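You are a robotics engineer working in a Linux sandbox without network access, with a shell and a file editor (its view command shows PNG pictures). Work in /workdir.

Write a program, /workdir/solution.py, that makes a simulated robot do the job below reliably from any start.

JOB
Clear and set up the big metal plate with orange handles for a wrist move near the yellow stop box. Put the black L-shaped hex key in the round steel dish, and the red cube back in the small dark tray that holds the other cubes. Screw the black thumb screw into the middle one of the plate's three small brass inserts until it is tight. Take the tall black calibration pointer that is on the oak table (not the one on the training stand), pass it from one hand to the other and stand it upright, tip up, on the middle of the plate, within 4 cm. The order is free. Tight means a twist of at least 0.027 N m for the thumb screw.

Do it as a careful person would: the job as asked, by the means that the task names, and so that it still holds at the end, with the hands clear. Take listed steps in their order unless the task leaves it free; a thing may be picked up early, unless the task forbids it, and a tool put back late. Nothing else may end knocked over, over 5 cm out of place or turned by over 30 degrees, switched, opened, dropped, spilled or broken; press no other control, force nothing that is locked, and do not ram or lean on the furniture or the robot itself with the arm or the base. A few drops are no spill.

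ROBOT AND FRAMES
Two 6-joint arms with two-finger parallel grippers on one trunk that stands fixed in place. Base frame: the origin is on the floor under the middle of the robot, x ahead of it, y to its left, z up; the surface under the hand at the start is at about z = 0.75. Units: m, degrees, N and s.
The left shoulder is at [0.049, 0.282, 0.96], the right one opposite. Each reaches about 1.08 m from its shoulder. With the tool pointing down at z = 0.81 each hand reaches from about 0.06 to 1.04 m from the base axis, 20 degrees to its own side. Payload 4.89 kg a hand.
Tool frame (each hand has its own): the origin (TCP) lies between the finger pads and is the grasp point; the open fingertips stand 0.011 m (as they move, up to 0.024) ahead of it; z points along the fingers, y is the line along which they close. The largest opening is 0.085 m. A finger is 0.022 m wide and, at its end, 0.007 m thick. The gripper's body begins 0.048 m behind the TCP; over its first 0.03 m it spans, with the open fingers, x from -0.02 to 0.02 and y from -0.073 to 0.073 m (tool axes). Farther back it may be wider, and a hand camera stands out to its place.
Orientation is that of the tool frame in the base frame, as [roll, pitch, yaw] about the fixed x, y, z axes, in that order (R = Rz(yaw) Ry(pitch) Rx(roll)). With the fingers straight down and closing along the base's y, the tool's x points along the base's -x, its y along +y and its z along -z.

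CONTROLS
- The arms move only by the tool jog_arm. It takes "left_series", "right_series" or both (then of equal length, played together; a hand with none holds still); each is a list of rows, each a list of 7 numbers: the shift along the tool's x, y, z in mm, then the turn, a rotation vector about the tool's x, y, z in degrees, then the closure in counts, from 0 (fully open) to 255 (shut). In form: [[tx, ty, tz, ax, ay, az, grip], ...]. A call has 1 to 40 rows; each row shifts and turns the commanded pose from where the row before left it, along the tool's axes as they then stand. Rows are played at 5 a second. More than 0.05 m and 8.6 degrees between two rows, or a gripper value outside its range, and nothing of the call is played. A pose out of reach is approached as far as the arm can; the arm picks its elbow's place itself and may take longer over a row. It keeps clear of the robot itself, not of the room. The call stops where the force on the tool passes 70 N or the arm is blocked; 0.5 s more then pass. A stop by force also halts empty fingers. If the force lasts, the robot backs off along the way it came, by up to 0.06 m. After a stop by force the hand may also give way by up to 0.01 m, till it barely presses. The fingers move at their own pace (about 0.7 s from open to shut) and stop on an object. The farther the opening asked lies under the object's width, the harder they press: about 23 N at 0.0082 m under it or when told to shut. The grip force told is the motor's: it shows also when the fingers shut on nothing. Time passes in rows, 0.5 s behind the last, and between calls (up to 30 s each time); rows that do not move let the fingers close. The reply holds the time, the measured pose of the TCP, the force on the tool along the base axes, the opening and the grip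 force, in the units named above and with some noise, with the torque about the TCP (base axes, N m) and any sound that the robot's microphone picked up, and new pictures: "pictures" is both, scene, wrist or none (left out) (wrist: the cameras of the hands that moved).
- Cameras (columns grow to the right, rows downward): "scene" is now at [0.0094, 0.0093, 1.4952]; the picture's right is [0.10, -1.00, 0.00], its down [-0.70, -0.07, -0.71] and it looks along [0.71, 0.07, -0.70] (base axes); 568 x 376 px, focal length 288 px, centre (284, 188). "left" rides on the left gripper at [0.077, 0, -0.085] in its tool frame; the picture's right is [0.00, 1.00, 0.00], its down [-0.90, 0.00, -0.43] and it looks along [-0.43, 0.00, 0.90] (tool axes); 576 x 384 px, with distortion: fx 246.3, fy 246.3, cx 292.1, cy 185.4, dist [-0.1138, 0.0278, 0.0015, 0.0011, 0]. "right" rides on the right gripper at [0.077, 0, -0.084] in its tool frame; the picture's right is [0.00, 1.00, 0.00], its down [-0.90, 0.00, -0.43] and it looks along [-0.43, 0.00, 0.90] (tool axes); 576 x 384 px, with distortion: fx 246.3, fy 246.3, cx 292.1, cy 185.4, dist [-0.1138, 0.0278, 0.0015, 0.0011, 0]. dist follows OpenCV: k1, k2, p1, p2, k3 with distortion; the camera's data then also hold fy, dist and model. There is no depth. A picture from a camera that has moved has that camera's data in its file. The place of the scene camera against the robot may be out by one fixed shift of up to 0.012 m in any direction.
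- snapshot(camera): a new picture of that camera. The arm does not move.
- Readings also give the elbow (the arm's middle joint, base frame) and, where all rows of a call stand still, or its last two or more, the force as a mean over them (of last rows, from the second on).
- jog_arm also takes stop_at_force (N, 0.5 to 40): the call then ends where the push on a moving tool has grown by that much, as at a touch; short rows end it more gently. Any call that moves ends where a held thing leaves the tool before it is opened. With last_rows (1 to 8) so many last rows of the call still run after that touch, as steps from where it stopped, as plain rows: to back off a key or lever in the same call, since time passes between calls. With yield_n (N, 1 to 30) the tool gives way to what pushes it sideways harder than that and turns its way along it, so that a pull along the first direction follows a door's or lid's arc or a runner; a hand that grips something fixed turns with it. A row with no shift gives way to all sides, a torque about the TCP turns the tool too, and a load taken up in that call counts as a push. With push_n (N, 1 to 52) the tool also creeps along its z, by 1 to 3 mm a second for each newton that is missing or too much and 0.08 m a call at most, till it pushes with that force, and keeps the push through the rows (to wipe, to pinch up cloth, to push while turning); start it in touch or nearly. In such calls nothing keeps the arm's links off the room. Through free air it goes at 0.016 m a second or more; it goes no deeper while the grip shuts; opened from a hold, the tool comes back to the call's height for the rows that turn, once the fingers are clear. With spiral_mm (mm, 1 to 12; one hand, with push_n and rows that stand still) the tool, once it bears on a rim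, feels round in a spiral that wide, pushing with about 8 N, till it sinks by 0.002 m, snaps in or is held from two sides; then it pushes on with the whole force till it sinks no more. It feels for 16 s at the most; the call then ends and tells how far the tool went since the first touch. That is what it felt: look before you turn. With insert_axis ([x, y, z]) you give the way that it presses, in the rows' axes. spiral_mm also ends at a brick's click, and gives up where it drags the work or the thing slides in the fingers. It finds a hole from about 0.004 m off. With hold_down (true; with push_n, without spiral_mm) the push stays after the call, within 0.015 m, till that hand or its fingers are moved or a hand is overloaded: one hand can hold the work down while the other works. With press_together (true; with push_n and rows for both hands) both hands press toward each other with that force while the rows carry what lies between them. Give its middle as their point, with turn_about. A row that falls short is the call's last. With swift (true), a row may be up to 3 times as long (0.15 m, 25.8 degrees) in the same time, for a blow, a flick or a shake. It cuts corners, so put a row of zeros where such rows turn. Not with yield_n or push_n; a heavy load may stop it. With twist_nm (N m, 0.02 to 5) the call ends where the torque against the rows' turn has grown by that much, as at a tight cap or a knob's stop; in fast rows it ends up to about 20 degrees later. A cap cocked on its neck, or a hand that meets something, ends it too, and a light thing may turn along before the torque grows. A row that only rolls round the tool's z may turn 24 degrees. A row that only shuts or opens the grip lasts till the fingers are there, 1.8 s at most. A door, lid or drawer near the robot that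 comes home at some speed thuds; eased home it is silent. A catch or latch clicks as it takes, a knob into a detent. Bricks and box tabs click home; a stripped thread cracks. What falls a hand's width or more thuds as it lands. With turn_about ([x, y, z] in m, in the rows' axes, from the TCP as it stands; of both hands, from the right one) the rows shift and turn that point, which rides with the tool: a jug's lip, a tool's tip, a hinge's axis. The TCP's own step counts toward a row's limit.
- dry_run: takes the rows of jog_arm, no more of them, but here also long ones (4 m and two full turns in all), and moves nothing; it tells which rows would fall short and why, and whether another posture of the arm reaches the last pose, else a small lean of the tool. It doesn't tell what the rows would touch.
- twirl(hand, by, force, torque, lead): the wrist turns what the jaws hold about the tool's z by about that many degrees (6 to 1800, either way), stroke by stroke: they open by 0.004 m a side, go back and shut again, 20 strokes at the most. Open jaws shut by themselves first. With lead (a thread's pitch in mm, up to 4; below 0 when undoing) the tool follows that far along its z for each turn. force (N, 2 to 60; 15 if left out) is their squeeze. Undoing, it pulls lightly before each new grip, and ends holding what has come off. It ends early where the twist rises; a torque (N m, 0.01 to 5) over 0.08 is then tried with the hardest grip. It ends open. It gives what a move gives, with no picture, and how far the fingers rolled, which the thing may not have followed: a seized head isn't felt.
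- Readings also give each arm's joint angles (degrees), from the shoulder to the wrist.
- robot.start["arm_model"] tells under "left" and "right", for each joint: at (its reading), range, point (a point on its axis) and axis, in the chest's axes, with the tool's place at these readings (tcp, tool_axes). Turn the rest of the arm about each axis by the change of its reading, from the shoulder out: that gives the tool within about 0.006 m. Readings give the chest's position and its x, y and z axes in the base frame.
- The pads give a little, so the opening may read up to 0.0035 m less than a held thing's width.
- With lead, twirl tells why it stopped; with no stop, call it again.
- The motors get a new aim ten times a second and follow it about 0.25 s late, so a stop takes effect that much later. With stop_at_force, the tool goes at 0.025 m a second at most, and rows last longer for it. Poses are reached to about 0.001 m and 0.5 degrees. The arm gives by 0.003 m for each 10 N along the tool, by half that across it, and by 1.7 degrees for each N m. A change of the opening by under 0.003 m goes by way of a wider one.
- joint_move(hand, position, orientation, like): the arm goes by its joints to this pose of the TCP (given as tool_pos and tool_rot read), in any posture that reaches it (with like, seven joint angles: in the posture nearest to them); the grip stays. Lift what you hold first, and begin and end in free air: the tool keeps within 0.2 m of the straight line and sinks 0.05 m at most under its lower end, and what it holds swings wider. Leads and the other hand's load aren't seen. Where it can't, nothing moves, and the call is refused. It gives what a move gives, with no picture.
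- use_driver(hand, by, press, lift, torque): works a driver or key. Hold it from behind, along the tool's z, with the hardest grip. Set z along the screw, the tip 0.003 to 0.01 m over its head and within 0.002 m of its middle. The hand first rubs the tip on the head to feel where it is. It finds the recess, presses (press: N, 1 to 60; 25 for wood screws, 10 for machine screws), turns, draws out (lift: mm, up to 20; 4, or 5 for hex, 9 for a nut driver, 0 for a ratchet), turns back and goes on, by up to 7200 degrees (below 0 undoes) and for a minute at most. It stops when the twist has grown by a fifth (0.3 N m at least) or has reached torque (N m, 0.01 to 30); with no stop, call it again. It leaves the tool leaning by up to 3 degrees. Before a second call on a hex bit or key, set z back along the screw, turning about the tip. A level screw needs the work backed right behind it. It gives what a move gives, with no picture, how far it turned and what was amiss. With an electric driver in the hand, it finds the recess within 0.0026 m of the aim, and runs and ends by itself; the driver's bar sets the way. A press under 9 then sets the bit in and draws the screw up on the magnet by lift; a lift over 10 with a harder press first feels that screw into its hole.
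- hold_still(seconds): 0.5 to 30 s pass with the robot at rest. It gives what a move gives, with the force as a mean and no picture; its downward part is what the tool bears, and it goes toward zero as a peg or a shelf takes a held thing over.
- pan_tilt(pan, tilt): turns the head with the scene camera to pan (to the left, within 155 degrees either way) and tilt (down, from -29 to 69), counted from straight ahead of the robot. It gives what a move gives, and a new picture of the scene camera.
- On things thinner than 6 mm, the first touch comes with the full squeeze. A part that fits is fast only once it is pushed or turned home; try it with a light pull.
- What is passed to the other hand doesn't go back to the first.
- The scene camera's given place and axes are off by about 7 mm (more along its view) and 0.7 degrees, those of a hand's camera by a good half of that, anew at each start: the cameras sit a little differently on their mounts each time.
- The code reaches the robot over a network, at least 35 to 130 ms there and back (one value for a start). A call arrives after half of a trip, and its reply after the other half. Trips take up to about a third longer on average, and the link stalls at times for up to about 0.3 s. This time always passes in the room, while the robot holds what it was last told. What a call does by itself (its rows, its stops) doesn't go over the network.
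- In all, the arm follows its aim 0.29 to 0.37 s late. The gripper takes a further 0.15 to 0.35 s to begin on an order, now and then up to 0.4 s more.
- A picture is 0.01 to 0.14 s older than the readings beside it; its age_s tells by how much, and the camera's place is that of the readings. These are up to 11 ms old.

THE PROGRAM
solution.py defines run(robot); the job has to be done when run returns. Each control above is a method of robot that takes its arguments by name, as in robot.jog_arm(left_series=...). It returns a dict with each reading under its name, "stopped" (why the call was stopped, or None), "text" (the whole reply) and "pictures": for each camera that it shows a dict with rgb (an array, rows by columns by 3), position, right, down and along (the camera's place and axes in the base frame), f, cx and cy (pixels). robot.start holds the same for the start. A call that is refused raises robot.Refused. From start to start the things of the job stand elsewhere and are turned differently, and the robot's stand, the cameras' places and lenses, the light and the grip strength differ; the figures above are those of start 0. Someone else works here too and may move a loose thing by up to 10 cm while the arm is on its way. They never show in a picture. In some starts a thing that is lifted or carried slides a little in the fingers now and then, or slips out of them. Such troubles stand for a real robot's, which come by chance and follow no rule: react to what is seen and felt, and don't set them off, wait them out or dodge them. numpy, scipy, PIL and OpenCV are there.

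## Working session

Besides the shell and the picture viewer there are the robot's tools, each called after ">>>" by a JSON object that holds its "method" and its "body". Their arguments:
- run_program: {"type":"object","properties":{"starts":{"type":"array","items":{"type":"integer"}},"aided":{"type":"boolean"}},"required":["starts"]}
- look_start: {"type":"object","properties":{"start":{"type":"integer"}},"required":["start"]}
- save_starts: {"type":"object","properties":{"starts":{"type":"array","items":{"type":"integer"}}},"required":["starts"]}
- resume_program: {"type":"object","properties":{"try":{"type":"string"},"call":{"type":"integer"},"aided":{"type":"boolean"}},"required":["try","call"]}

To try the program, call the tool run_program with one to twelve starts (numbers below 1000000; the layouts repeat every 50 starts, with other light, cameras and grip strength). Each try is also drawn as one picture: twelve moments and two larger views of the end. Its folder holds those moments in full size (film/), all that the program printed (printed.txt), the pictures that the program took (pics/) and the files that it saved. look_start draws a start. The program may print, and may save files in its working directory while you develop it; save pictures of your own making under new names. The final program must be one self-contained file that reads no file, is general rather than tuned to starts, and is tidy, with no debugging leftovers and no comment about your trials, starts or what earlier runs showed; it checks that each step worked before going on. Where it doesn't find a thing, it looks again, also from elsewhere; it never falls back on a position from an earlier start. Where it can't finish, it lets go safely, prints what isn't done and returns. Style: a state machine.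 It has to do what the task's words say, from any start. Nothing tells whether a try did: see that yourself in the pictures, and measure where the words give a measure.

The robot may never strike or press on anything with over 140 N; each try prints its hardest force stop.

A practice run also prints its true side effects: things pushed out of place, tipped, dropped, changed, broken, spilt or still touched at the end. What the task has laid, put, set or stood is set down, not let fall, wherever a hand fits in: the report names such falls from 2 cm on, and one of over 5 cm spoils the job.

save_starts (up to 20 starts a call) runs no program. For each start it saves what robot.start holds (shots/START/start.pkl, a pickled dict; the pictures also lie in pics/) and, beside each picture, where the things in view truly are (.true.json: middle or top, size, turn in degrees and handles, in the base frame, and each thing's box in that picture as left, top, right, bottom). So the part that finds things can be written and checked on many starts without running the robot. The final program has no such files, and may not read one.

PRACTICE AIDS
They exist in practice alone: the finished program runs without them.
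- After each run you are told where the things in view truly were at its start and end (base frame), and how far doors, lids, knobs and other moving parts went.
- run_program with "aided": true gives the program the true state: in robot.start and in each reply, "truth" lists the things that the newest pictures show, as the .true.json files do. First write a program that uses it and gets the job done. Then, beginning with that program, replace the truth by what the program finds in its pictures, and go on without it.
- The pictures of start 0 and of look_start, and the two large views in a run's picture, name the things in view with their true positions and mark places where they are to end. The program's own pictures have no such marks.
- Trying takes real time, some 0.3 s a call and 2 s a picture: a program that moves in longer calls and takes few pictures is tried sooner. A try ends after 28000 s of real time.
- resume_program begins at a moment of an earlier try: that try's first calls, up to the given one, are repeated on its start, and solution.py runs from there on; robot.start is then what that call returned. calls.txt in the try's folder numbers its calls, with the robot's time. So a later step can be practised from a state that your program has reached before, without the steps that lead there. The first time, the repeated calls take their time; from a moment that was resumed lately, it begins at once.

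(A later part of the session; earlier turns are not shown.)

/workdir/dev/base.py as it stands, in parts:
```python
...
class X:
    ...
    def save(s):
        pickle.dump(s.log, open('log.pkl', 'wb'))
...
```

```bash
cd /workdir; cat dev/src/g_job*
```

```text
# ------------------------------------------------------------------------------------- looking

CLOSE, WIDE = 0.19, 0.28   # distances from which a hand looks at things
LOOKING_LEANS = (0, 15, 30, 45, -15, -30, -45)
INSERT_VIEWS = [(0, 0, 0.14), (-90, 0, 0.14), (-150, -20, 0.16), (-90, 25, 0.16), (0, 30, 0.15),
                (90, 0, 0.14)]   # yaw (of the left hand), lean, distance


class Lookout:
    """Finds things: from afar with the head's camera, and from close by with a hand's."""

    def __init__(self, link, scene, hands):
        self.link, self.scene, self.hands = link, scene, hands
        self.head_correction = np.eye(4)

    def head_view(self, pan=0, tilt=50):
        for hand in self.hands:
            hand.park()
        picture = self.link.call("pan_tilt", pan=pan, tilt=tilt)["pictures"]["scene"]
        return View(picture, self.head_correction @ camera_pose(picture))

    def hand_view(self, point, distance):
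        """Looks at a point from as nearly straight above as a hand can.

        Gives the hand and a list with its view, which is empty if there is no room to look.
        """
        options = []
        for hand in [hand for hand in self.hands if hand.held] or self.hands:
            outward = heading(point - hand.arm.base)
            for turn, lean in itertools.product(range(-135, 136, 45), LOOKING_LEANS):
                offset = [0.045, 0, distance / np.cos(np.radians(lean))]
                pose = hand.unwound(aimed(point, outward + turn, lean, offset))
                cost = 0.004 * abs(lean) + 0.0003 * abs(pose[3] - hand.pose[3]) + 0.1 * hand.parked
                options.append((cost + 0.1 * norm(point - hand.arm.base), (hand, pose)))
        posts = self.scene.posts([hand.held for hand in self.hands])
        best = cheapest(options, lambda option: squeeze(option[0].room([option[1]], posts)))
        if best is None:
            return None, []
        hand, pose = best
        hand.travel(pose, None if hand.held else FULL_OPENING)
        return hand, [hand.view()]

    def side_views(self, hand):
        """Views from the left and the right of where a hand has just looked, if there is room."""
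        middle, posts, views = hand.pose, self.scene.posts([hand.held]), []
        for side in (1, -1):
            for distance in (0.1, 0.06):
                pose = shifted(middle, side * distance * hand.tool[:3, 1])
                if hand.room([pose], posts)[0] > 0.005:
                    hand.travel(pose)
                    views.append(hand.view())
                    break
        hand.goal = middle
        return views

    def sight_inserts(self, hand):
        """Sightings of the plate's brass rings from several sides."""
        plate, sightings = self.scene.plate, []
        for yaw, lean, distance in INSERT_VIEWS:
            pose = aimed(self.scene.insert, yaw * hand.arm.sign, lean, [0.01, 0, distance])
            if hand.room([pose], self.scene.posts())[0] < 0.005:
                continue
            hand.travel(pose, FULL_OPENING)
            view = hand.view()
            if not sightings:
                middle = find_insert_row(view, plate.pose)
                if middle is None:
                    continue
                plate.pose = frame(middle - self.scene.insert) @ plate.pose
            for number in (-1, 0, 1):
                guess = self.scene.insert + number * INSERT_SPACING * plate.pose[:3, 1]
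                pixel = find_ring(view, guess)
                if pixel is not None:
                    sightings.append((view, number, pixel))
        return sightings

    def calibrate(self):
        """Fixes the plate's pose and the errors of cameras and arms by the row of inserts."""
        plate, rough, results = self.scene.plate, self.scene.plate.pose, []
        for hand in self.hands:
            sightings = self.sight_inserts(hand)
            if len(sightings) < 8:
                raise Setback("too few sightings of the inserts")
            *result, errors = adjust(sightings, self.scene.insert, plate.yaw)
            if np.percentile(errors, 70) > 1.2:
                raise Setback("the sightings of the inserts disagree")
            results.append(result)
        corrections, middles, yaws = zip(*results)
        plate.pose = frame(np.mean(middles, axis=0), np.mean(yaws)) @ frame(-INSERT_ROW)
        for hand, correction, middle in zip(self.hands, corrections, middles):
            hand.correct(correction, self.scene.insert - middle)
        self.head_correction = plate.pose @ inverse(rough)

    def leads(self, thing):
        """Yields whenever there is a new idea of where a thing is, searching ever more widely."""
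        scene = self.scene
        if thing.pose is not None:
            last = scene.ground(thing.position)[0]
            yield
            thing.pose = None
            if scene.spot(self.hand_view(last, WIDE)[1], thing, last, 0.3) > FAINT:
                yield
        thing.pose = None
        if scene.spot([self.head_view()], thing, scene.plate.position, 0.8) > FAINT:
            yield
        for row, x in enumerate((-0.12, -0.34, -0.56, 0.1)):
            for y in (-0.45, -0.2, 0.05, 0.3)[::(-1) ** row]:
                thing.pose = None
                spot = scene.ground(carry(scene.plate.pose, [x, y, 0]))[0]
                if scene.spot(self.hand_view(spot, WIDE - 0.04)[1], thing, spot, 0.22) > FAINT:
                    yield

    def locate(self, thing):
        """Finds a thing and confirms it in the middle of a close view, which is returned."""
        for _ in self.leads(thing):
            for _ in range(2):
                before = thing.position
                hand, views = self.hand_view(np.vstack(thing.parts()).mean(axis=0), CLOSE)
                score = self.scene.spot(views, thing, before, 0.13)
                if score > FAINT and norm((thing.position - before)[:2]) > 0.035:
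                    continue
                doubtful = thing.ambiguous or thing.propped or thing.loose and score < CLEAR
                if score > FAINT and doubtful:
                    views += self.side_views(hand)
                    score = self.scene.spot(views, thing, thing.position, 0.04)
                if score > thing.sure:
                    return views[0]
                break
        thing.pose = None
        raise Setback(f"the {thing.name} is nowhere to be seen")


# ------------------------------------------------------------------------------- state machine

HANDS_APART = 0.06      # along the pointer, while both hands hold it
HIGHEST_GIVING = 0.054  # a hand that holds it higher up leaves too little for the other
APART = 0.14            # from how far back one hand comes up to the other
LIFT = 0.044            # how high a thing is taken up at first, and brought over its goal
RUN_IN = 0.14           # from how far aside it comes in at that height
DRAG = 0.06             # how far a thing is drawn out of a tight spot
ALL_YAWS = range(0, 360, 20)
TRAY_SLOTS = grid((-0.019, 0.019), (-0.038, 0, 0.038))
THREAD_PITCH = 0.7      # mm
TWIRL_TORQUE, FINAL_TORQUE = 0.06, 0.08   # N m
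ROUND, MOST_TRIES = 7, 21   # picks and setbacks for one thing: at a stretch, and in all

State = enum.Enum("State", "SURVEY CALIBRATE MAP CHOOSE FIND PICK DRAG HAND_OVER PLACE SEAT "
                           "TIGHTEN SET_ASIDE RECOVER FINISH DONE")


class Job:
    """Each state is the method of its name, which returns the next state."""

    def __init__(self, robot):
        self.link, self.scene = Link(robot), Scene()
        self.hands = left, right = [Hand(self.link, self.scene, side) for side in ("left", "right")]
        left.other, right.other = right, left
        self.lookout = Lookout(self.link, self.scene, self.hands)
        scene = self.scene
        self.homes = {scene.key: scene.dish, scene.cube: scene.tray}
        self.todo = [scene.key, scene.cube, scene.pointer, scene.screw]
        self.to_check = [scene.key, scene.cube, scene.pointer]
        self.tries = dict.fromkeys(scene.things, 0)
        self.thing, self.hand = scene.plate, left
        self.overview = None      # the head's first view
        self.receiver = None      # the hand that the pointer has been passed to
        self.set_down = set()     # things last left at their goal by a hand
        self.slots = []           # (how taken it looks, place in the tray's frame)
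        self.taken_slots = []     # places in the tray where the cube did not go down

    def run(self):
        state = State.SURVEY
        while state is not State.DONE:
            try:
                state = getattr(self, state.name.lower())()
            except FAILURES as failure:
                print(f"{state.name}: {failure}")
                self.tries[self.thing] += 1
                state = State.RECOVER

    # The states.

    def survey(self):
        """Finds the plate with the head's camera."""
        for pan, tilt in ((0, 50), (0, 38), (20, 45), (-20, 45))[self.tries[self.thing]:]:
            self.overview = self.lookout.head_view(pan, tilt)
            if self.scene.spot([self.overview], self.scene.plate, 0.75 * compass(pan), 0.7) > FAINT:
                return State.CALIBRATE
        return State.FINISH

    def calibrate(self):
        self.lookout.calibrate()
        return State.MAP

    def map(self):
        """Finds all loose things, so that every move can keep clear of them."""
        scene, view = self.scene, self.overview
        view.stand_at(self.lookout.head_correction @ view.pose)
        for thing in (scene.tray, scene.pointer, scene.dish, scene.cube, scene.screw, scene.key):
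            scene.spot([view], thing, scene.plate.position, 0.8)
        for thing in (scene.pointer, scene.dish, scene.tray, scene.screw, scene.cube, scene.key):
            self.thing = thing
            try:
                self.lookout.locate(thing)
            except FAILURES as failure:
                print(f"MAP: {failure}")
        return State.CHOOSE

    def choose(self):
        """Takes up the next thing. At the end, what was set down is looked at once more."""
        if self.due() is None:
            self.todo += [thing for thing in self.to_check if thing not in self.todo]
            self.to_check = []
        if self.due() is None:
            return State.FINISH
        self.thing = self.due()
        return State.FIND

    def find(self):
        """Looks where the thing is now, which also checks the step before."""
        thing = self.thing
        self.locate_home()
        self.lookout.locate(thing)
        if not self.at_goal():
            self.set_down.discard(thing)
        elif thing is self.scene.screw:
            return State.TIGHTEN
        elif (thing in self.set_down or self.tries[thing] >= MOST_TRIES - 2
              or self.plan_grip(*self.means(), thing) is None):
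            self.todo.remove(thing)
            return State.CHOOSE
        return State.PICK if thing is self.due() else State.CHOOSE

    def pick(self):
        self.tries[self.thing] += 1
        grip = self.approach(*self.means())
        if grip.drags:
            return State.DRAG
        hand = self.hand
        hand.take(self.thing, grip)
        if not self.slide_clear():
            hand.grip = makeshift(grip)
        hand.way_out = raised(hand.pose, LIFT)
        hand.play(steps([hand.pose, raised(hand.pose, 0.015)], 0.005), rest=0)
        hand.withdraw()
        return self.onward()

    def drag(self):
        """Draws the thing under the fingertips to where there is room to take it."""
        hand = self.hand
        hand.play(steps([hand.pose, drawn_back(hand.pose, DRAG)], 0.003), push_n=6)
        hand.way_out = backed(hand.pose, HOVER)
        hand.withdraw()
        return State.FIND

    def hand_over(self):
        """The other hand takes the pointer higher up, from the far side, in mid-air."""
        scene, giver, taker, pointer = self.scene, self.hand, self.hand.other, self.thing
        side = np.sign(giver.carrying_lean)
        opening, posts = (HIGH_GRIP.width + HIGH_GRIP.spare) / 1000, scene.posts([pointer])
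        spots = scene.ground(grid(np.arange(0.4, 0.85, 0.08), np.arange(-0.24, 0.25, 0.08)))
        options = [(height + 0.3 * norm(spot[:2] - giver.pose[:2]) + 0.0005 * abs(turn),
                    raised(giver.resting(spot, turn - 90 * giver.arm.sign * side), height))
                   for spot in spots for turn in range(-60, 61, 20)
                   for height in (0.07, 0.11, 0.15)]

        def taking(giving):
            point = carry(tool_frame(giving) @ giver.hold, (giver.held_at[2] + HANDS_APART) * UP)
            return aimed(point, giving[3] + 90 * (1 + side), HIGH_GRIP.leans[0], np.zeros(3))

        def surcharge(giving):
            pose, left_off = taking(giving), backed(giving, APART)
            return (squeeze(giver.room([giving], posts))
                    + squeeze(giver.room([left_off], posts, opening, empty=True))
                    + squeeze(taker.room([pose], posts, opening, other=left_off))
                    + squeeze(taker.room([backed(pose, APART)], posts, opening, other=giving))
                    + 0.3 * (not scene.is_free(scene.ground(pose)[0], pointer)))

        giving = cheapest(options, surcharge)
        if giving is None:
            return State.SET_ASIDE
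        giver.travel(giving)
        giver.settle()
        if not giver.inspect() or giver.held_at[2] > HIGHEST_GIVING:
            giver.put_down()
            return State.FIND
        pose = taking(giver.pose)
        taker.travel(backed(pose, APART), opening, alone=False)
        taker.way_out = taker.pose
        taker.move(backed(pose, 0.07))
        taker.settle()
        if taker.feel(pose, stride=0.005, force=4):
            raise Setback("the second hand met something")
        taker.take(pointer, HIGH_GRIP)
        taker.way_out, self.hand = None, taker
        giver.let_go(APART)
        taker.check_hold()
        self.receiver = taker
        giver.park()
        return State.PLACE

    def place(self):
        """Sets the key, the cube or the pointer down at its goal."""
        scene, hand, thing = self.scene, self.hand, self.thing
        if thing is scene.cube:
            square = heading(scene.tray.pose[:, 0]) + hand.pose[3] - heading(thing.pose[:, 0])
            options = []
            for (cost, slot), turn in itertools.product(self.slots, range(0, 360, 90)):
                closing = np.abs(compass(square + turn + 90) @ scene.tray.pose[:3, :2])
                outward = np.sign(slot) * (0.003 * closing - 0.0015)   # room for the inner finger
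                spot = carry(scene.tray.pose, [*(slot + outward), TRAY_FLOOR])
                cost += 3 * sum(norm(spot - taken) < 0.02 for taken in self.taken_slots)
                options.append((cost, hand.resting(spot, square + turn)))
        else:
            goal = scene.dish if thing is scene.key else scene.plate
            options = [(0, hand.resting(scene.ground(goal.position)[0], yaw)) for yaw in ALL_YAWS]
< truncated lines 317-342 >
...hand.let_go()
                    return State.TIGHTEN
            hand.withdraw()
        return State.SET_ASIDE

    def tighten(self):
        """Turns the screw till it is tight, and feels that its knob is all the way down."""
        scene, screw = self.scene, self.thing
        screw.stance, screw.pose = "upright", frame(scene.insert) @ screw.resting("upright")
        self.approach(self.hands, [TWIRLING_GRIP], fixed=True)
        hand = self.hand
        ready = hand.pose
        for number in range(9):
            reply = self.link.call("twirl", hand=hand.side, by=1500, lead=THREAD_PITCH,
                                   torque=TWIRL_TORQUE)
            hand.resume()
            hand.open_to(0.04)
            ready[2] = max(hand.pose[2], ready[2] - 0.003, scene.insert[2] + 0.029)
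            hand.play(steps([hand.pose, ready], 0.03), rest=2)
            hand.settle()
            if number == 0 and self.comes_loose():
                raise Setback("the screw's thread has not caught")
            if (reply["stopped"] and self.resists_turning()
                    and self.knob_height(ready) < SCREWED_IN_HEIGHT + 0.0025):
                self.todo.remove(screw)
                hand.withdraw()
                return State.CHOOSE
        raise Setback("the screw does not get tight")

    def set_aside(self):
        """Sets the thing down on a free spot, to be taken again in another way or left there."""
        scene, hand = self.scene, self.hand
        spots = level(grid(np.arange(-0.55, 0.1, 0.07), np.arange(-0.3, 0.35, 0.07)))
        spots = [spot for spot in scene.ground(carry(scene.plate.pose, spots))
                 if scene.is_free(spot, self.thing)]
        options = [(0.2 * norm(spot[:2] - hand.pose[:2]) + 0.5 * norm(spot[:2] - [0.6, 0]),
                    hand.resting(spot, yaw)) for spot in spots for yaw in range(0, 360, 45)]
        hands, grips = self.means()
        good_grips = [grip for grip in grips if grip.cost < 1]

        def awkwardness(pose):
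            landed = copy.copy(self.thing)
            landed.pose = tool_frame(pose) @ hand.hold
            return 2 * (self.plan_grip(hands, good_grips, landed) is None)

        pose = self.plan_landing(options, awkwardness)
        if pose is None:
            raise Setback(f"no room to set the {self.thing.name} down")
        hand.travel(raised(pose, LIFT))
        self.lower(pose)
        hand.let_go()
        return State.FIND

    def recover(self):
        """Gets the hands into the open, and goes on with what they hold or starts the step anew."""
        for hand in sorted(self.hands, key=lambda hand: hand is self.hand):
            hand.shunned += [] if hand.goal is None else [tool_frame(hand.goal)]
            hand.withdraw()
        if self.thing is self.scene.plate:
            return State.SURVEY if self.tries[self.thing] < 4 else State.FINISH
        if not self.hand.held:
            if self.thing.pose is None or self.homes.get(self.thing, self.thing).pose is None:
                self.tries[self.thing] += ROUND - 1
                return State.CHOOSE
            return State.CHOOSE if self.tries[self.thing] > MOST_TRIES else State.FIND
        if self.tries[self.thing] > MOST_TRIES + 3:
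            return State.FINISH
        if self.tries[self.thing] > MOST_TRIES:
            return State.SET_ASIDE
        self.locate_home()
        return self.onward()

    def finish(self):
        """Leaves the hands empty and clear, and tells what is not done."""
        for hand in sorted(self.hands, key=lambda hand: not hand.held):
            try:
                if hand.held:
                    hand.put_down()
                hand.park()
            except FAILURES as failure:
                print(f"FINISH: {failure}")
        undone = ", ".join(thing.name for thing in self.todo)
        print(f"Not done: {undone}." if undone else "All done.")
        return State.DONE

    # Steps that the states share.

    def due(self):
        """The thing to work on; one that keeps failing waits till the others are done."""
        hopeful = [thing for thing in self.todo if self.tries[thing] < MOST_TRIES]
        return min(hopeful, key=lambda thing: self.tries[thing] // ROUND, default=None)

    def means(self):
        """The hands and the grips that may take the thing."""
        grips = GRIPS[self.thing.name, self.thing.stance]
        if self.thing is self.scene.pointer and self.receiver:
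            upright = self.thing.stance == "upright"
            return [self.receiver], [HIGH_GRIP, TOP_GRIP] if upright else grips
        return self.hands, grips

    def onward(self):
        """The state that follows for the thing in the hand."""
        if self.hand.grip.interim or self.thing is self.scene.cube and self.thing.propped:
            return State.SET_ASIDE
        if self.thing is self.scene.screw:
            return State.SEAT
        if self.thing is self.scene.pointer and not self.receiver:
            return State.HAND_OVER if self.hand.held_at[2] < HIGHEST_GIVING else State.SET_ASIDE
        return State.PLACE

    def at_goal(self):
        scene, thing = self.scene, self.thing
        if thing is scene.key:
            return scene.within(scene.dish, np.vstack(thing.parts()), DISH_RADIUS - 0.004).all()
        if thing.propped and thing not in self.set_down:
            return False
        if thing is scene.cube:
            return scene.within(scene.tray, thing.position, TRAY_INNER_HALF - 0.011)[0]
        if thing is scene.pointer:
            central = scene.within(scene.plate, thing.position, 0.03)[0]
            return central and thing.stance == "upright" and self.receiver is not None
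        return thing.stance == "upright" and norm((thing.position - scene.insert)[:2]) < 0.004

    def locate_home(self):
        """Finds the dish or tray that the thing goes into, and sees which slots look free."""
        home = self.homes.get(self.thing)
        if home:
            view = self.lookout.locate(home)
            if home is self.scene.tray:
                tops = carry(home.pose, level(TRAY_SLOTS, TRAY_FLOOR + CUBE_SIDE))
                self.slots = [(2 * colourfulness(view, top) + 0.5 * (slot[1] == 0), slot)
                              for top, slot in zip(tops, TRAY_SLOTS)]

    def plan_grip(self, hands, grips, thing):
        """The best (hand, grip, manner) for taking a thing as it lies, or None."""
        posts, ground = self.scene.posts([self.thing]), self.scene.ground(thing.position)[0, 2]
        places = np.array([thing.position, self.homes.get(self.thing, thing).position])
        options = []
        for hand, grip in itertools.product(hands, grips):
            reaches = (places - hand.arm.base)[:, :2]
            cost = grip.cost + 0.05 * hand.parked + norm(reaches, axis=1).max() ** 3
            for manner in grip.manners():
                *_, yaw, lean = grip.pose(thing, *manner)
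                strain = (0.003 * (abs(lean) - min(grip.leans))
                          + 0.0005 * abs(wrap(yaw - heading(reaches[0]))))
                options.append((cost + strain, (hand, grip, manner)))

        def surcharge(option):
            hand, grip, manner = option
            pose, opening = grip.pose(thing, *manner), (grip.width + grip.spare) / 1000
            poses = [backed(pose, way) for way in (0, 0.025, 0.06, HOVER)]
            poses.append(drawn_back(pose, DRAG) if grip.drags else raised(pose, LIFT))
            floor = carry(thing.pose, np.divide(grip.point, 1000))[2] if grip.on_ground else ground
            return squeeze(hand.room(poses, posts, opening, floor, empty=True))

        return cheapest(options, surcharge)

    def approach(self, hands, grips, fixed=False):
        """Brings the best placed hand's fingers round the thing, watching that it stays put."""
        thing, planned = self.thing, self.thing.pose
        plan = self.plan_grip(hands, grips, thing)
        if plan is None:
            raise Setback(f"no room to take the {thing.name}")
        hand, grip, (turn, *manner) = plan
        self.hand, yaw = hand, thing.yaw

        def aim():
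            return grip.pose(thing, turn + grip.from_any_side * (yaw - thing.yaw), *manner)

        def watched():
            if not grip.drags and not self.scene.track(hand.view(), thing):
                raise Setback(f"the {thing.name} is no longer where it was")
            if fixed:
                thing.pose = planned
            return aim()

        hand.travel(backed(aim(), HOVER), (grip.width + grip.spare) / 1000)
        hand.way_out = hand.pose
        hand.move(backed(watched(), 0.045))
        hand.settle()
        if hand.feel(backed(watched(), 0.005 * grip.on_ground), stride=0.004):
            raise Setback(f"the fingers met something on the way to the {thing.name}")
        pose = watched()
        if grip.on_ground:
            hand.feel(raised(pose, -0.008))
            hand.move(raised(hand.pose, -0.001))
        else:
            hand.move(np.append(pose[:2], hand.pose[2:]))
            hand.settle()
        return grip

    def slide_clear(self):
        """Slides the load out from under the plate or the dish's rim; tells whether it is clear."""
        scene, hand, thing = self.scene, self.hand, self.thing
        load = np.vstack([np.vstack(np.linspace(*np.split(part, 2), 12)) for part in thing.parts()])
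        floor, posts = load[:, 2].min() + 0.005, scene.posts([thing])
        eaves = scene.posts([thing, scene.tray])
        eaves = eaves[eaves[:, -1] > floor]
        if thing.propped or gaps(load, eaves).min() > 0.002:
            return True

        def surcharge(shift):
            way = steps([hand.pose, shifted(hand.pose, shift)], 0.01)
            gap = gaps(load + shift, eaves).min()
            free = gap > 0.008 and hand.room(way, posts, floor=floor, empty=True).min() > 0
            return max(0.0, MARGIN - gap) / 2 if free else np.inf

        shift = cheapest([(way, way * compass(yaw)) for way in np.arange(0.01, 0.1, 0.01)
                          for yaw in ALL_YAWS], surcharge)
        hand.move(raised(hand.pose, 0.002))
        return shift is not None and not hand.feel(shifted(hand.pose, shift), 0.004, force=8)

    def plan_landing(self, options, awkwardness=None):
        """The best of some (cost, tool pose) pairs for setting the load down, or None."""
        scene, hand = self.scene, self.hand
        posts = scene.posts([self.thing, scene.tray] if self.thing is scene.cube else [self.thing])
        opening = (hand.grip.width + hand.grip.release) / 1000

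        def surcharge(pose):
            floor = scene.ground(carry(tool_frame(pose) @ hand.hold, self.thing.middle))[0, 2]
            poses = [raised(pose, height) for height in (0, 0.025, LIFT)]
            poses += [backed(pose, way) for way in (0.05, HOVER)]
            cost = squeeze(hand.room(poses, posts, opening, floor))
            return cost + awkwardness(pose) if awkwardness and cost < np.inf else cost

        options = [(cost + 0.0006 * abs(hand.unwound(pose)[3] - hand.pose[3]), pose)
                   for cost, pose in options]
        return cheapest(options, surcharge)

    def run_in(self, over):
        """Brings the load over its goal low and from the side, so that it cannot fall far into it.

        Tells whether it got there without touching anything.
        """
        hand, posts = self.hand, self.scene.posts([self.thing])
        over = hand.unwound(over)
        starts = [shifted(over, RUN_IN * compass(yaw)) for yaw in ALL_YAWS]
        if norm((hand.pose - over)[:2]) < RUN_IN and hand.pose[2] < over[2] + 0.005:
            starts.append(raised(hand.pose, over[2] - hand.pose[2]))

        def surcharge(start):
            way = hand.room(steps([start, over], 0.03), posts, floor=self.scene.table)
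            return 0.1 * squeeze(np.append(way, hand.room([start], posts).clip(0.001)))

        start = cheapest([(norm((start - hand.pose)[:2]), start) for start in starts], surcharge)
        hand.travel(over if start is None else start)
        hand.way_out = hand.pose
        return not hand.feel(over, stride=0.005, force=4)

    def lower(self, pose, home=None, stride=0.002):
        """Lowers the load towards a pose till it touches; gives how far above the pose that is."""
        hand = self.hand
        hand.way_out = hand.pose
        for height in (0.018, -0.025):
            if home:
                before = home.pose
                if not self.scene.track(hand.view(), home):
                    raise Setback(f"the {home.name} is no longer where it was")
                pose = tool_pose(home.pose @ inverse(before) @ tool_frame(pose))
                hand.move(np.array([*pose[:2], hand.pose[2], *pose[3:]]))
            hand.settle()
            if home and height < 0:
                self.set_down.add(self.thing)
            if hand.feel(raised(pose, height), stride if height < 0 else 0.003):
                return hand.pose[2] - pose[2]
        raise Setback(f"the {self.thing.name} found no ground")

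    def tip_is_caught(self):
        """Whether the screw's tip is in a hole, so that it does not follow a push to any side."""
        hand = self.hand
        seated, places = raised(hand.pose, -0.001), []
        for turn in (0, 180, 90, 270):
            hand.play([shifted(seated, 0.0015 * compass(turn))], rest=3)
            places.append(hand.tool[:2, 3])
        hand.move(raised(seated, 0.0007))
        return np.ptp(places, axis=0).max() < 0.0012

    def comes_loose(self):
        """Pulls lightly at the screw. If its thread has not caught, the hand is left holding it."""
        hand, start = self.hand, self.hand.pose
        hand.take(self.thing, TWIRLING_GRIP)
        if not hand.feel(raised(start, 0.006), stride=0.001, force=4):
            hand.withdraw()
            return True
        hand.held = None
        hand.open_to(0.04)
        hand.move(start)
        hand.settle()
        return False

    def resists_turning(self):
        """Gives the screw a last firm turn; tells whether the twist rose to the final torque."""
        hand, start = self.hand, self.hand.pose
        hand.open_to(0)
        turning = steps([start, start - [0, 0, 0, 40, 0]], 0.03, turn=1.2)
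        stopped = hand.play(turning, twist_nm=FINAL_TORQUE)["stopped"]
        hand.open_to(0.04)
        hand.move(start)
        return bool(stopped)

    def knob_height(self, ready):
        """Touches the top of the knob with shut fingers, and comes back."""
        hand = self.hand
        above = np.array([*ready[:2], self.scene.insert[2] + 0.036 + finger_reach(0), *ready[3:]])
        hand.move(above)
        hand.open_to(0)
        hand.feel(raised(above, -0.02), stride=0.001)
        height = hand.tool[2, 3] - finger_reach(0) - self.scene.insert[2]
        hand.move(above)
        hand.open_to(0.04)
        hand.move(ready)
        return height


def run(robot):
    Job(robot).run()
```

```bash
cd /workdir; cat > dev/mos.py <<'E'
import sys
from PIL import Image, ImageDraw
run, cols, scale = sys.argv[1], int(sys.argv[2]), float(sys.argv[3])
import glob
names = sys.argv[4:]
ims=[]
for n in names:
    f = sorted(glob.glob(f'/workdir/runs/{run}/pics/{n}_*.png'))[0]
    im = Image.open(f).convert('RGB'); im = im.resize((int(im.width*scale), int(im.height*scale)), Image.LANCZOS)
    ImageDraw.Draw(im).text((4,4), n, fill=(255,0,0)); ims.append(im)
w,h = max(i.width for i in ims), max(i.height for i in ims)
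M = Image.new('RGB', (w*cols, h*((len(ims)+cols-1)//cols)))
for k,im in enumerate(ims): M.paste(im, (k%cols*w, k//cols*h))
M.save('/workdir/dev/m.png')
E
python3 dev/mos.py 033_start28 3 0.9 531 533 535 537 539 541 543 545 547 550 555 557; ls runs/033_start28/pics | grep png | head -100 | tr '\n' ' '
```

```text
000_left.png 000_right.png 000_scene.png 004_scene.png 007_left.png 009_left.png 012_left.png 015_left.png 018_left.png 021_left.png 025_right.png 028_right.png 031_right.png 033_right.png 036_right.png 039_right.png 043_right.png 045_right.png 048_right.png 051_right.png 053_right.png 056_right.png 058_right.png 061_right.png 064_right.png 066_right.png 069_right.png 074_right.png 077_right.png 092_right.png 094_right.png 097_right.png 099_right.png 104_right.png 106_right.png 120_right.png 123_right.png 125_right.png 127_right.png 129_right.png 132_right.png 137_right.png 142_right.png 144_right.png 146_right.png 148_right.png 151_right.png 153_right.png 155_right.png 157_right.png 160_right.png 163_right.png 167_right.png 170_right.png 172_right.png 174_right.png 176_right.png 178_right.png 181_right.png 183_right.png 185_right.png 187_right.png 190_right.png 192_right.png 197_right.png 201_right.png 203_right.png 205_right.png 207_right.png 209_right.png 212_right.png 216_right.png 218_right.png 230_right.png 235_right.png 243_right.png 245_right.png 247_right.png 249_right.png 251_right.png 254_right.png 257_right.png 259_right.png 271_right.png 294_left.png 296_left.png 298_left.png 300_left.png 302_left.png 305_left.png 307_left.png 333_right.png 337_right.png 339_right.png 376_right.png 378_right.png 380_right.png 382_right.png 384_right.png 387_right.png 
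```

View /workdir/dev/m.png

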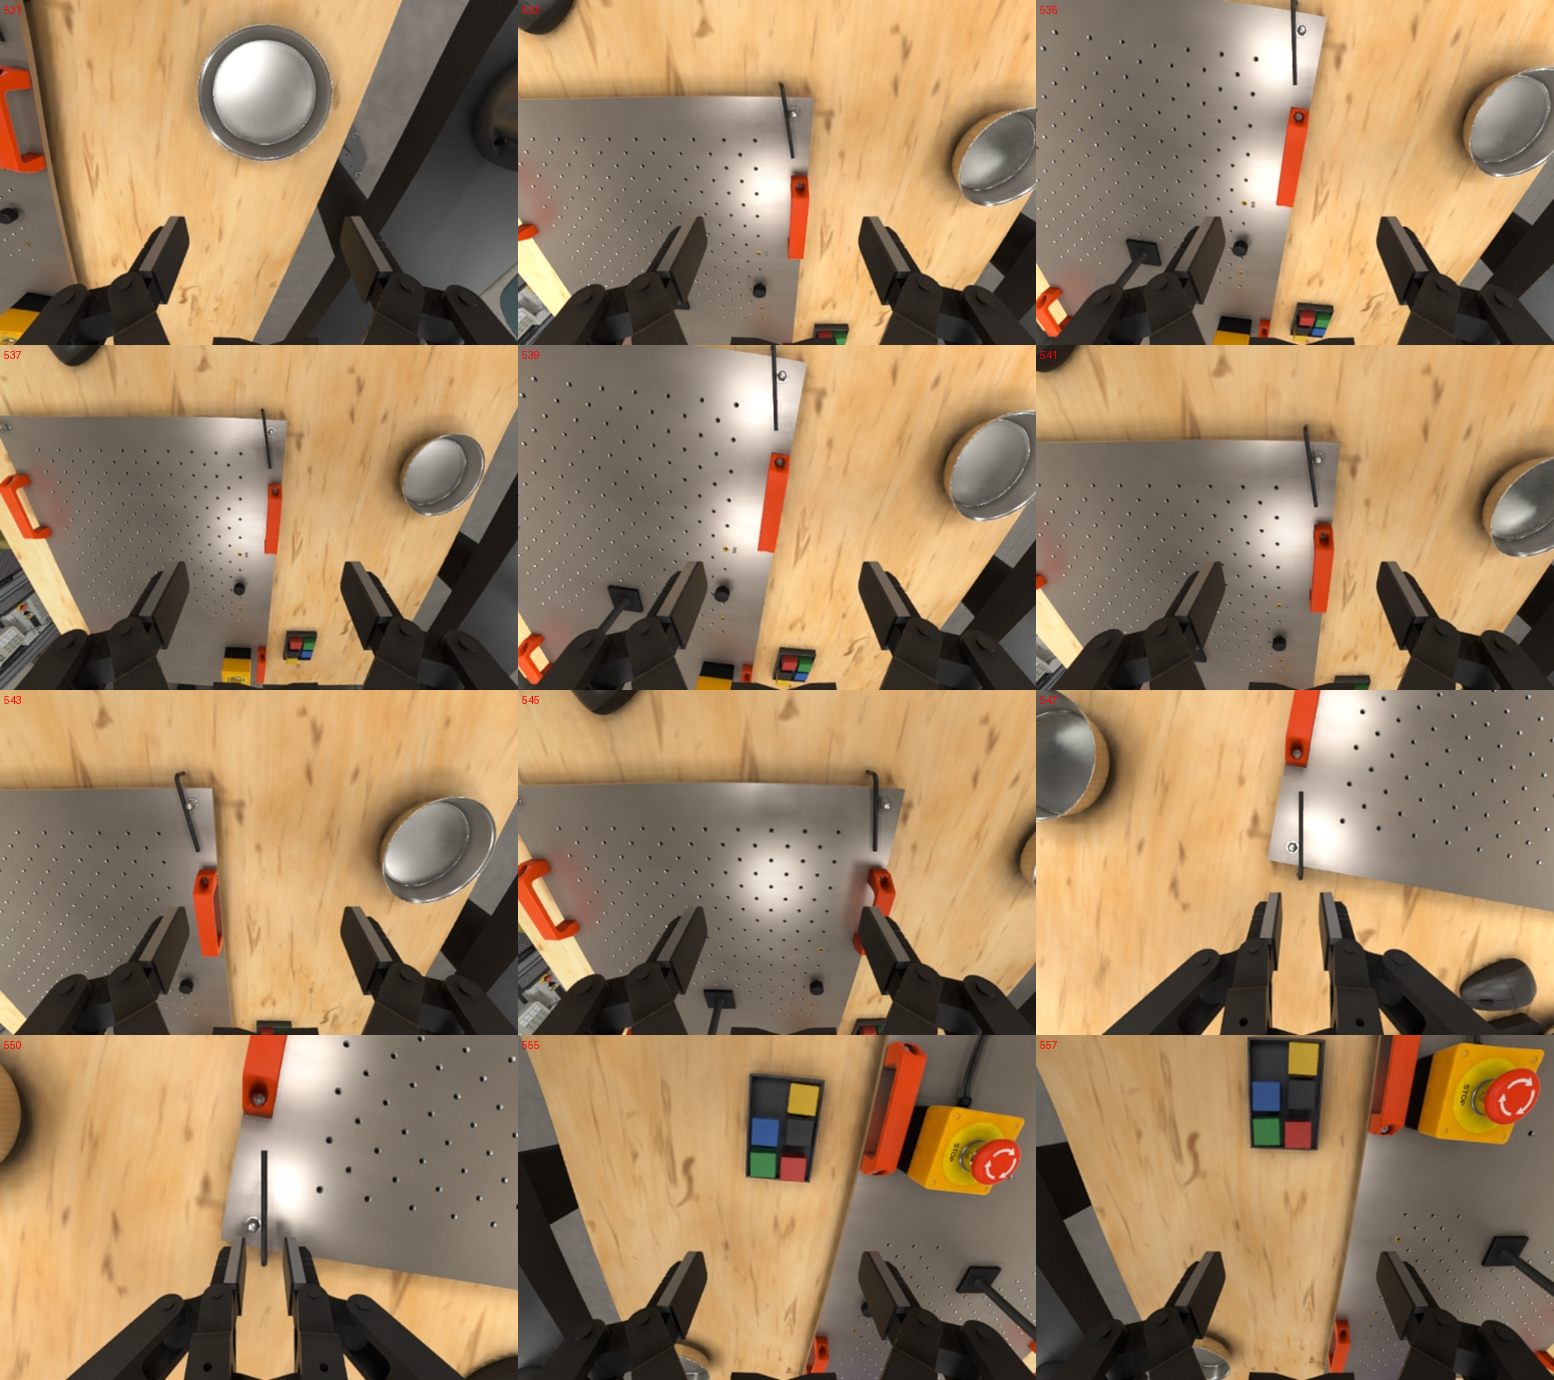

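```bash
cd /workdir; cat dev/src/b_shapes*; cat dev/src/d_scene*
```

```text
# -------------------------------------------------------------------------------------- things

TABLE_TOP = 0.75
PLATE_HEIGHT = 0.032
PLATE_HALF = np.array([0.249, 0.398])
INSERT_ROW = np.array([-0.178, -0.063, PLATE_HEIGHT])   # the middle insert, in the plate's frame
INSERT_SPACING = 0.08
DISH_FLOOR, DISH_RADIUS = 0.014, 0.074
TRAY_FLOOR, TRAY_INNER_HALF = 0.003, np.array([0.039, 0.058])
CUBE_SIDE = 0.03
SCREWED_IN_HEIGHT = 0.022


class Thing:
    """A rigid thing made of convex parts, and where it was last seen.

    `seen` are the parts that stand out in `tint`, `solid` those that a hand can run into.
    `stances` names the ways it can rest, each as (pitch, roll, yaws that look different).
    `sure` is the least score of a fit that counts as a sighting. A `loose` thing may have fallen
    onto something and lie propped up.
    """

    def __init__(self, name, tint, seen, solid=None, stances=None, sure=0.62, loose=False):
        self.name, self.tint, self.seen, self.sure, self.loose = name, tint, seen, sure, loose
        self.solid = solid or seen
        self.stances = stances or {"upright": (0, 0, [0])}
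        self.pose, self.stance, self.propped = None, "upright", False
        self.middle = np.zeros(3)   # the point of it that is put on a goal
        self.ambiguous = False      # it looks much the same in all its stances

    @property
    def position(self):
        return self.pose[:3, 3]

    @property
    def yaw(self):
        ahead, left = self.pose[:3, :2].T
        return heading(ahead) if abs(ahead[2]) < 0.7 else heading(left) - 90

    @property
    def top(self):
        """The direction, in its own frame, that points up when it rests in its stance."""
        return self.resting(self.stance)[2, :3]

    def resting(self, stance):
        """Its pose when it rests in this stance at the origin."""
        pitch, roll, _ = self.stances[stance]
        tipped = frame(pitch=pitch, roll=roll)
        return frame(-carry(tipped, np.vstack(self.solid))[:, 2].min() * UP) @ tipped

    def parts(self):
        return [] if self.pose is None else [carry(self.pose, part) for part in self.solid]

    def bonus(self, view, pose):
        """Evidence for a pose that the outline does not give."""
        return 0.0


class Screw(Thing):
    """Only the knob is dark; the steel shank shows as a streak that is unlike both its sides."""

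    def bonus(self, view, pose):
        heights, radii = np.array([[-10, -13, -17, -19, -21], [6, 6, 2, 2, 2]])[..., None] / 1000
        sight = (view.pose - pose)[:3, 3]
        across = np.cross(pose[:3, 2], sight)
        offsets = radii * [-1, 1, -0.6, 0, 0.6] + [-0.003, 0.003, 0, 0, 0]
        shank = carry(pose, heights * UP)[:, None]
        pixels = view.project(shank + offsets[..., None] * across / norm(across))
        knob = [carry(pose, self.seen[0])] if sight @ pose[:3, 2] > 0 else []
        shown = np.isfinite(view.sample(view.masked(view.tints["dark"], knob), pixels[:, 2:]))
        colours = np.stack([view.sample(view.rgb[..., i], pixels) for i in range(3)], axis=-1) + 20
        unlike = np.abs(np.log(colours[:, 2:, None] / colours[:, None, :2])).max(axis=3).min(axis=2)
        streak = np.nan_to_num(unlike * shown).max(axis=1)[shown.any(axis=1)]
        return 0.06 * ((streak / 0.3).clip(0, 1) - 0.6).sum()


def make_things():
    def turns(span, step):
        return np.arange(0, span, step)

    corners = list(itertools.product((-237, 237), (-229, 229)))
    handles = [box((x - 11, x + 11), np.add(y, ys), zs) for x, y in corners
               for ys, zs in [((-58, 58), (57, 71)), ((-67, -48), (32, 62)), ((48, 67), (32, 62))]]
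    posts = [box((x - 11, x + 11), (y - 68, y + 68), (32, 71)) for x, y in corners]
    stop_box = box((-208, -136), (171, 243), (62, 96))
    cord = box((-205, -140), (259, 440), (32, 42))
    plate = Thing("plate", "vivid", [stop_box] + handles,
                  [box((-249, 249), (-398, 398), (0, 32)), box((-208, -136), (171, 259), (32, 100)),
                   rod((-172, 207, 96), (-172, 207, 132), 22), cord] + posts,
                  {"upright": (0, 0, turns(360, 2))})
    wall = [carry(frame(yaw=yaw), box((62, 75), (-19, 19), (0, 42))) for yaw in turns(360, 30)]
    dish = Thing("dish", "steel", [rod((0, 0, 41), (0, 0, 42), 75.3, sides=48)], wall)
    tray = Thing("tray", "dark", [box((-42, 42), (-61, 61), (0, 16))],
                 [box((-42, 42), (-61, 61), (0, 16)), box((-35, 35), (-54, 54), (3, 33))],
                 {"upright": (0, 0, turns(180, 6))})
    arms = [rod((-56, 0, 0), (28, 0, 0), 2.9, sides=6), rod((36, 8, 0), (36, 33, 0), 2.9, sides=6)]
    bend = np.vstack([arms[0][6:], arms[1][:6], rod((33, 2, 0), (34, 3, 0), 2.9, sides=6)])
    key = Thing("hex key", "dark", arms + [bend], None,
                {"upright": (0, 0, turns(360, 5)), "flipped": (0, 180, turns(360, 5)),
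                 "hooked": (-10, -90, turns(360, 5))}, loose=True)
    key.middle = np.array([-0.01, 0.0165, 0])
    cube = Thing("red cube", "red", [box(*[(-15, 15)] * 3)], None,
                 {"upright": (0, 0, turns(90, 15))}, sure=0.45, loose=True)
    knob = rod((0, 0, -6.5), (0, 0, 6.5), 11.7)
    screw = Screw("thumb screw", "dark", [knob],
                  [knob, rod((0, 0, -15), (0, 0, -6.5), 6), rod((0, 0, -22.5), (0, 0, -15), 2)],
                  {"upright": (0, 0, [0]), "head down": (180, 0, [0]),
                   "lying": (90, 0, turns(360, 20)), "leaning": (58.8, 0, turns(360, 30))})
    screw.ambiguous = True
    stem = np.vstack([rod((0, 0, 6), (0, 0, 122), 7.2), rod((0, 0, 122), (0, 0, 137), 7.2, 1)])
    pointer = Thing("pointer", "dark", [box((-28, 28), (-28, 28), (0, 6)), stem], None,
                    {"upright": (0, 0, turns(90, 10)), "lying": (100.5, 0, turns(360, 5))},
                    loose=True)
    return plate, dish, tray, key, cube, screw, pointer


def finger_reach(opening):
    """How far the fingertips stand ahead of the TCP."""
    return np.interp(opening, [0.02, 0.031, 0.052, 0.07, 0.085], [24, 23.3, 20.5, 16, 11]) / 1000


def finger_parts(opening):
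    """Pads, fingers and links of a gripper as six-sided solids in the tool frame."""
    inner, tip = 500 * opening, 1000 * finger_reach(opening)
    sections = [[(11, inner, inner + 6.5, tip), (11, inner, inner + 6.5, tip - 6)],
                [(11, inner, inner + 12.5, tip - 6), (12, inner, inner + 18, tip - 38)],
                [(16, inner, inner + 22, tip - 42), (20, 6 + inner / 5, 58 + inner / 3, -66)]]
    return [np.vstack([box((-x, x), (side * near, side * far), [z]) for x, near, far, z in pair])
            for side in (1, -1) for pair in sections]


PALM = box((-22, 22), (-36, 36), (-80, -58))


# --------------------------------------------------------------------------------------- scene

WORK_AREA = np.array([[-0.72, -0.66], [0.249, 0.398]])   # the plate and the table before it
BESIDE_WORK_AREA = [box((-50, 500), (-1400, -450), (0, 80)),      # mouse and phone
                    box((-170, 500), (-1400, -610), (0, 240)),    # laptop
                    box((-800, -170), (-1400, -690), (0, 200))]   # turntable
FAINT, CLEAR = 0.42, 0.88   # scores of a fit that is just worth following, and of a doubtless one
TRUNK = [box((-400, 165), (-600, 600), (0, 815)), box((-400, 70), (-80, 80), (0, 1700))]


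class Scene:
    """What is known of the table and the things on it."""

    def __init__(self):
        self.things = make_things()
        self.plate, self.dish, self.tray = self.things[:3]
        self.key, self.cube, self.screw, self.pointer = self.things[3:]

    @property
    def table(self):
        return TABLE_TOP if self.plate.pose is None else self.plate.position[2]

    @property
    def insert(self):
        return carry(self.plate.pose, INSERT_ROW)

    @staticmethod
    def within(thing, spots, half):
        """Which spots lie in a rectangle, or a circle, about a thing's middle."""
        spots = np.atleast_2d(spots)[:, :2]
        if thing.pose is None:
            return np.zeros(len(spots), bool)
        local = (spots - thing.position[:2]) @ thing.pose[:2, :2]
        return (np.abs(local) < half).all(axis=1) if np.ndim(half) else norm(local, axis=1) < half

    def ground(self, spots):
        """The points of table, plate, dish or tray that lie under these spots."""
        heights = np.select([self.within(self.plate, spots, PLATE_HALF),
                             self.within(self.dish, spots, DISH_RADIUS),
                             self.within(self.tray, spots, TRAY_INNER_HALF)],
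                            [PLATE_HEIGHT, DISH_FLOOR, TRAY_FLOOR], 0.0)
        return np.column_stack([np.atleast_2d(spots)[:, :2], self.table + heights])

    def in_work_area(self, spots):
        local = (spots[:, :2] - self.plate.position[:2]) @ self.plate.pose[:2, :2]
        beside = (local[:, 0] > -0.1) & (local[:, 1] < -PLATE_HALF[1])
        return ((local > WORK_AREA[0]) & (local < WORK_AREA[1])).all(axis=1) & ~beside

    def places(self, thing, near, radius):
        """Ground spots on which to look for a thing."""
        step = 0.006 if thing in (self.plate, self.dish, self.tray) else 0.003
        offsets = np.arange(-radius, radius, step)
        spots = near[:2] + grid(offsets, offsets)
        if thing is not self.plate:
            spots = spots[self.in_work_area(spots)]
        if thing in (self.dish, self.tray):
            spots = spots[~self.within(self.plate, spots, PLATE_HALF + 0.03)]
        if thing in (self.plate, self.dish, self.tray):
            return level(spots, self.table)
        return self.ground(spots)

    def sights(self, views, thing, pose=None):
        """The views, each with its image in the thing's tint.

        Left out is what could be taken for the thing, and the dish if it may overhang this pose.
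        """
        others = {self.plate: [], self.cube: [],
                  self.dish: [self.tray, self.pointer, self.screw, self.cube]}.get(
            thing, [self.tray, self.pointer, self.screw, self.key, self.cube])
        covers = [part for other in others if other is not thing for part in other.parts()]
        if thing is not self.plate:
            covers += self.plate.parts()[0 if thing is self.dish else 1:]
        if pose is not None and self.dish.pose is not None:
            if carry(pose, np.vstack(thing.solid))[:, 2].max() < self.table + DISH_FLOOR:
                covers.append(carry(self.dish.pose, self.dish.seen[0]))
        return [(view, view.masked(view.tints[thing.tint], covers)) for view in views]

    def spot(self, views, thing, near, radius):
        """Looks for a thing around a point, and notes its likeliest pose; gives the score of that.

        A single view tells little about height, so a thing that seems propped up needs more views.
        """
        if not views:
            return 0.0
        sights, spots, fits = self.sights(views, thing), self.places(thing, near, radius), []
        stances = [stance for stance in thing.stances if stance != "hooked" or len(views) > 1]
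        for stance, guess in search(*sights[0], thing, stances, spots, 3 * len(views)):
            pose, score = fit(self.sights(views, thing, guess), thing, guess, ON_GROUND)
            score += np.mean([thing.bonus(view, pose) for view in views])
            fits.append((score, pose, stance, False))
        fits.sort(key=lambda found: -found[0])
        if fits and fits[0][0] < CLEAR and thing.loose and views[0].scale(near) > 700:
            nearer = [frame(share * (views[0].pose - guess)[:3, 3]) @ guess
                      for _, guess, _, _ in fits[:4 * len(views)] for share in (0, 0.07, 0.14)]
            fits += self.propped_fits(sights, thing, nearer)
        score, *best = max(fits, key=lambda found: found[0], default=[0])
        if score > FAINT:
            thing.pose, thing.stance, thing.propped = best
        return score

    def propped_fits(self, sights, thing, guesses):
        """Fits in which a thing is clearly off the ground, by as much as things near it allow."""
        own = np.vstack(thing.solid)
        for guess in guesses:
            pose, score = fit(sights, thing, guess, FREE, 0.012)
            stance = max(thing.stances, key=lambda name: thing.resting(name)[2, :3] @ pose[2, :3])
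            points = carry(pose, own)
            heights = points[:, 2] - self.ground(points)[:, 2].min()
            rise = np.abs(heights - carry(thing.resting(stance), own)[:, 2]).max()
            if 0.008 < rise < 0.09 and heights.min() > -0.008:
                yield score - 0.08, pose, stance, True

    def track(self, view, thing):
        """Whether a thing is still about where it was, as far as it shows; sharpens its pose."""
        sights = self.sights([view], thing, thing.pose)
        *_, shown = edges(*sights[0], thing, thing.pose, 3)
        if shown < 0.25:
            return True
        unmoved = match(*sights[0], thing, thing.pose, in_sight=0.4)
        pose, score = fit(sights, thing, thing.pose, ON_GROUND, slack=0.004, in_sight=0.4)
        if score > max(FAINT, unmoved - 0.05):
            thing.pose = pose
        return max(score, unmoved) > FAINT

    def is_free(self, spot, thing):
        """Whether there is level ground all round a spot, with nothing but this thing near."""
        ring = self.ground([spot + 0.06 * compass(yaw) for yaw in range(0, 360, 45)])
        posts = self.posts([thing])
        return np.ptp(ring[:, 2]) == 0 and gaps(spot, posts[posts[:, -1] > spot[2] + 0.002]) > 0.065

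    def posts(self, without=()):
        """Everything in the way as upright boxes: middle, cosine, sine, half sizes and top."""
        parts = TRUNK + [box((0, 2000), (-2000, 2000), [1000 * self.table])]
        if self.plate.pose is not None:
            parts += [carry(self.plate.pose, part) for part in BESIDE_WORK_AREA]
        parts += [part for thing in self.things if thing not in without for part in thing.parts()]
        posts = []
        for part in parts:
            middle, size, angle = cv2.minAreaRect(1000 * part[:, :2].astype(np.float32))
            posts.append([*np.divide(middle, 1000), *compass(angle)[:2], *np.divide(size, 2000),
                          part[:, 2].max()])
        return np.array(posts)
```

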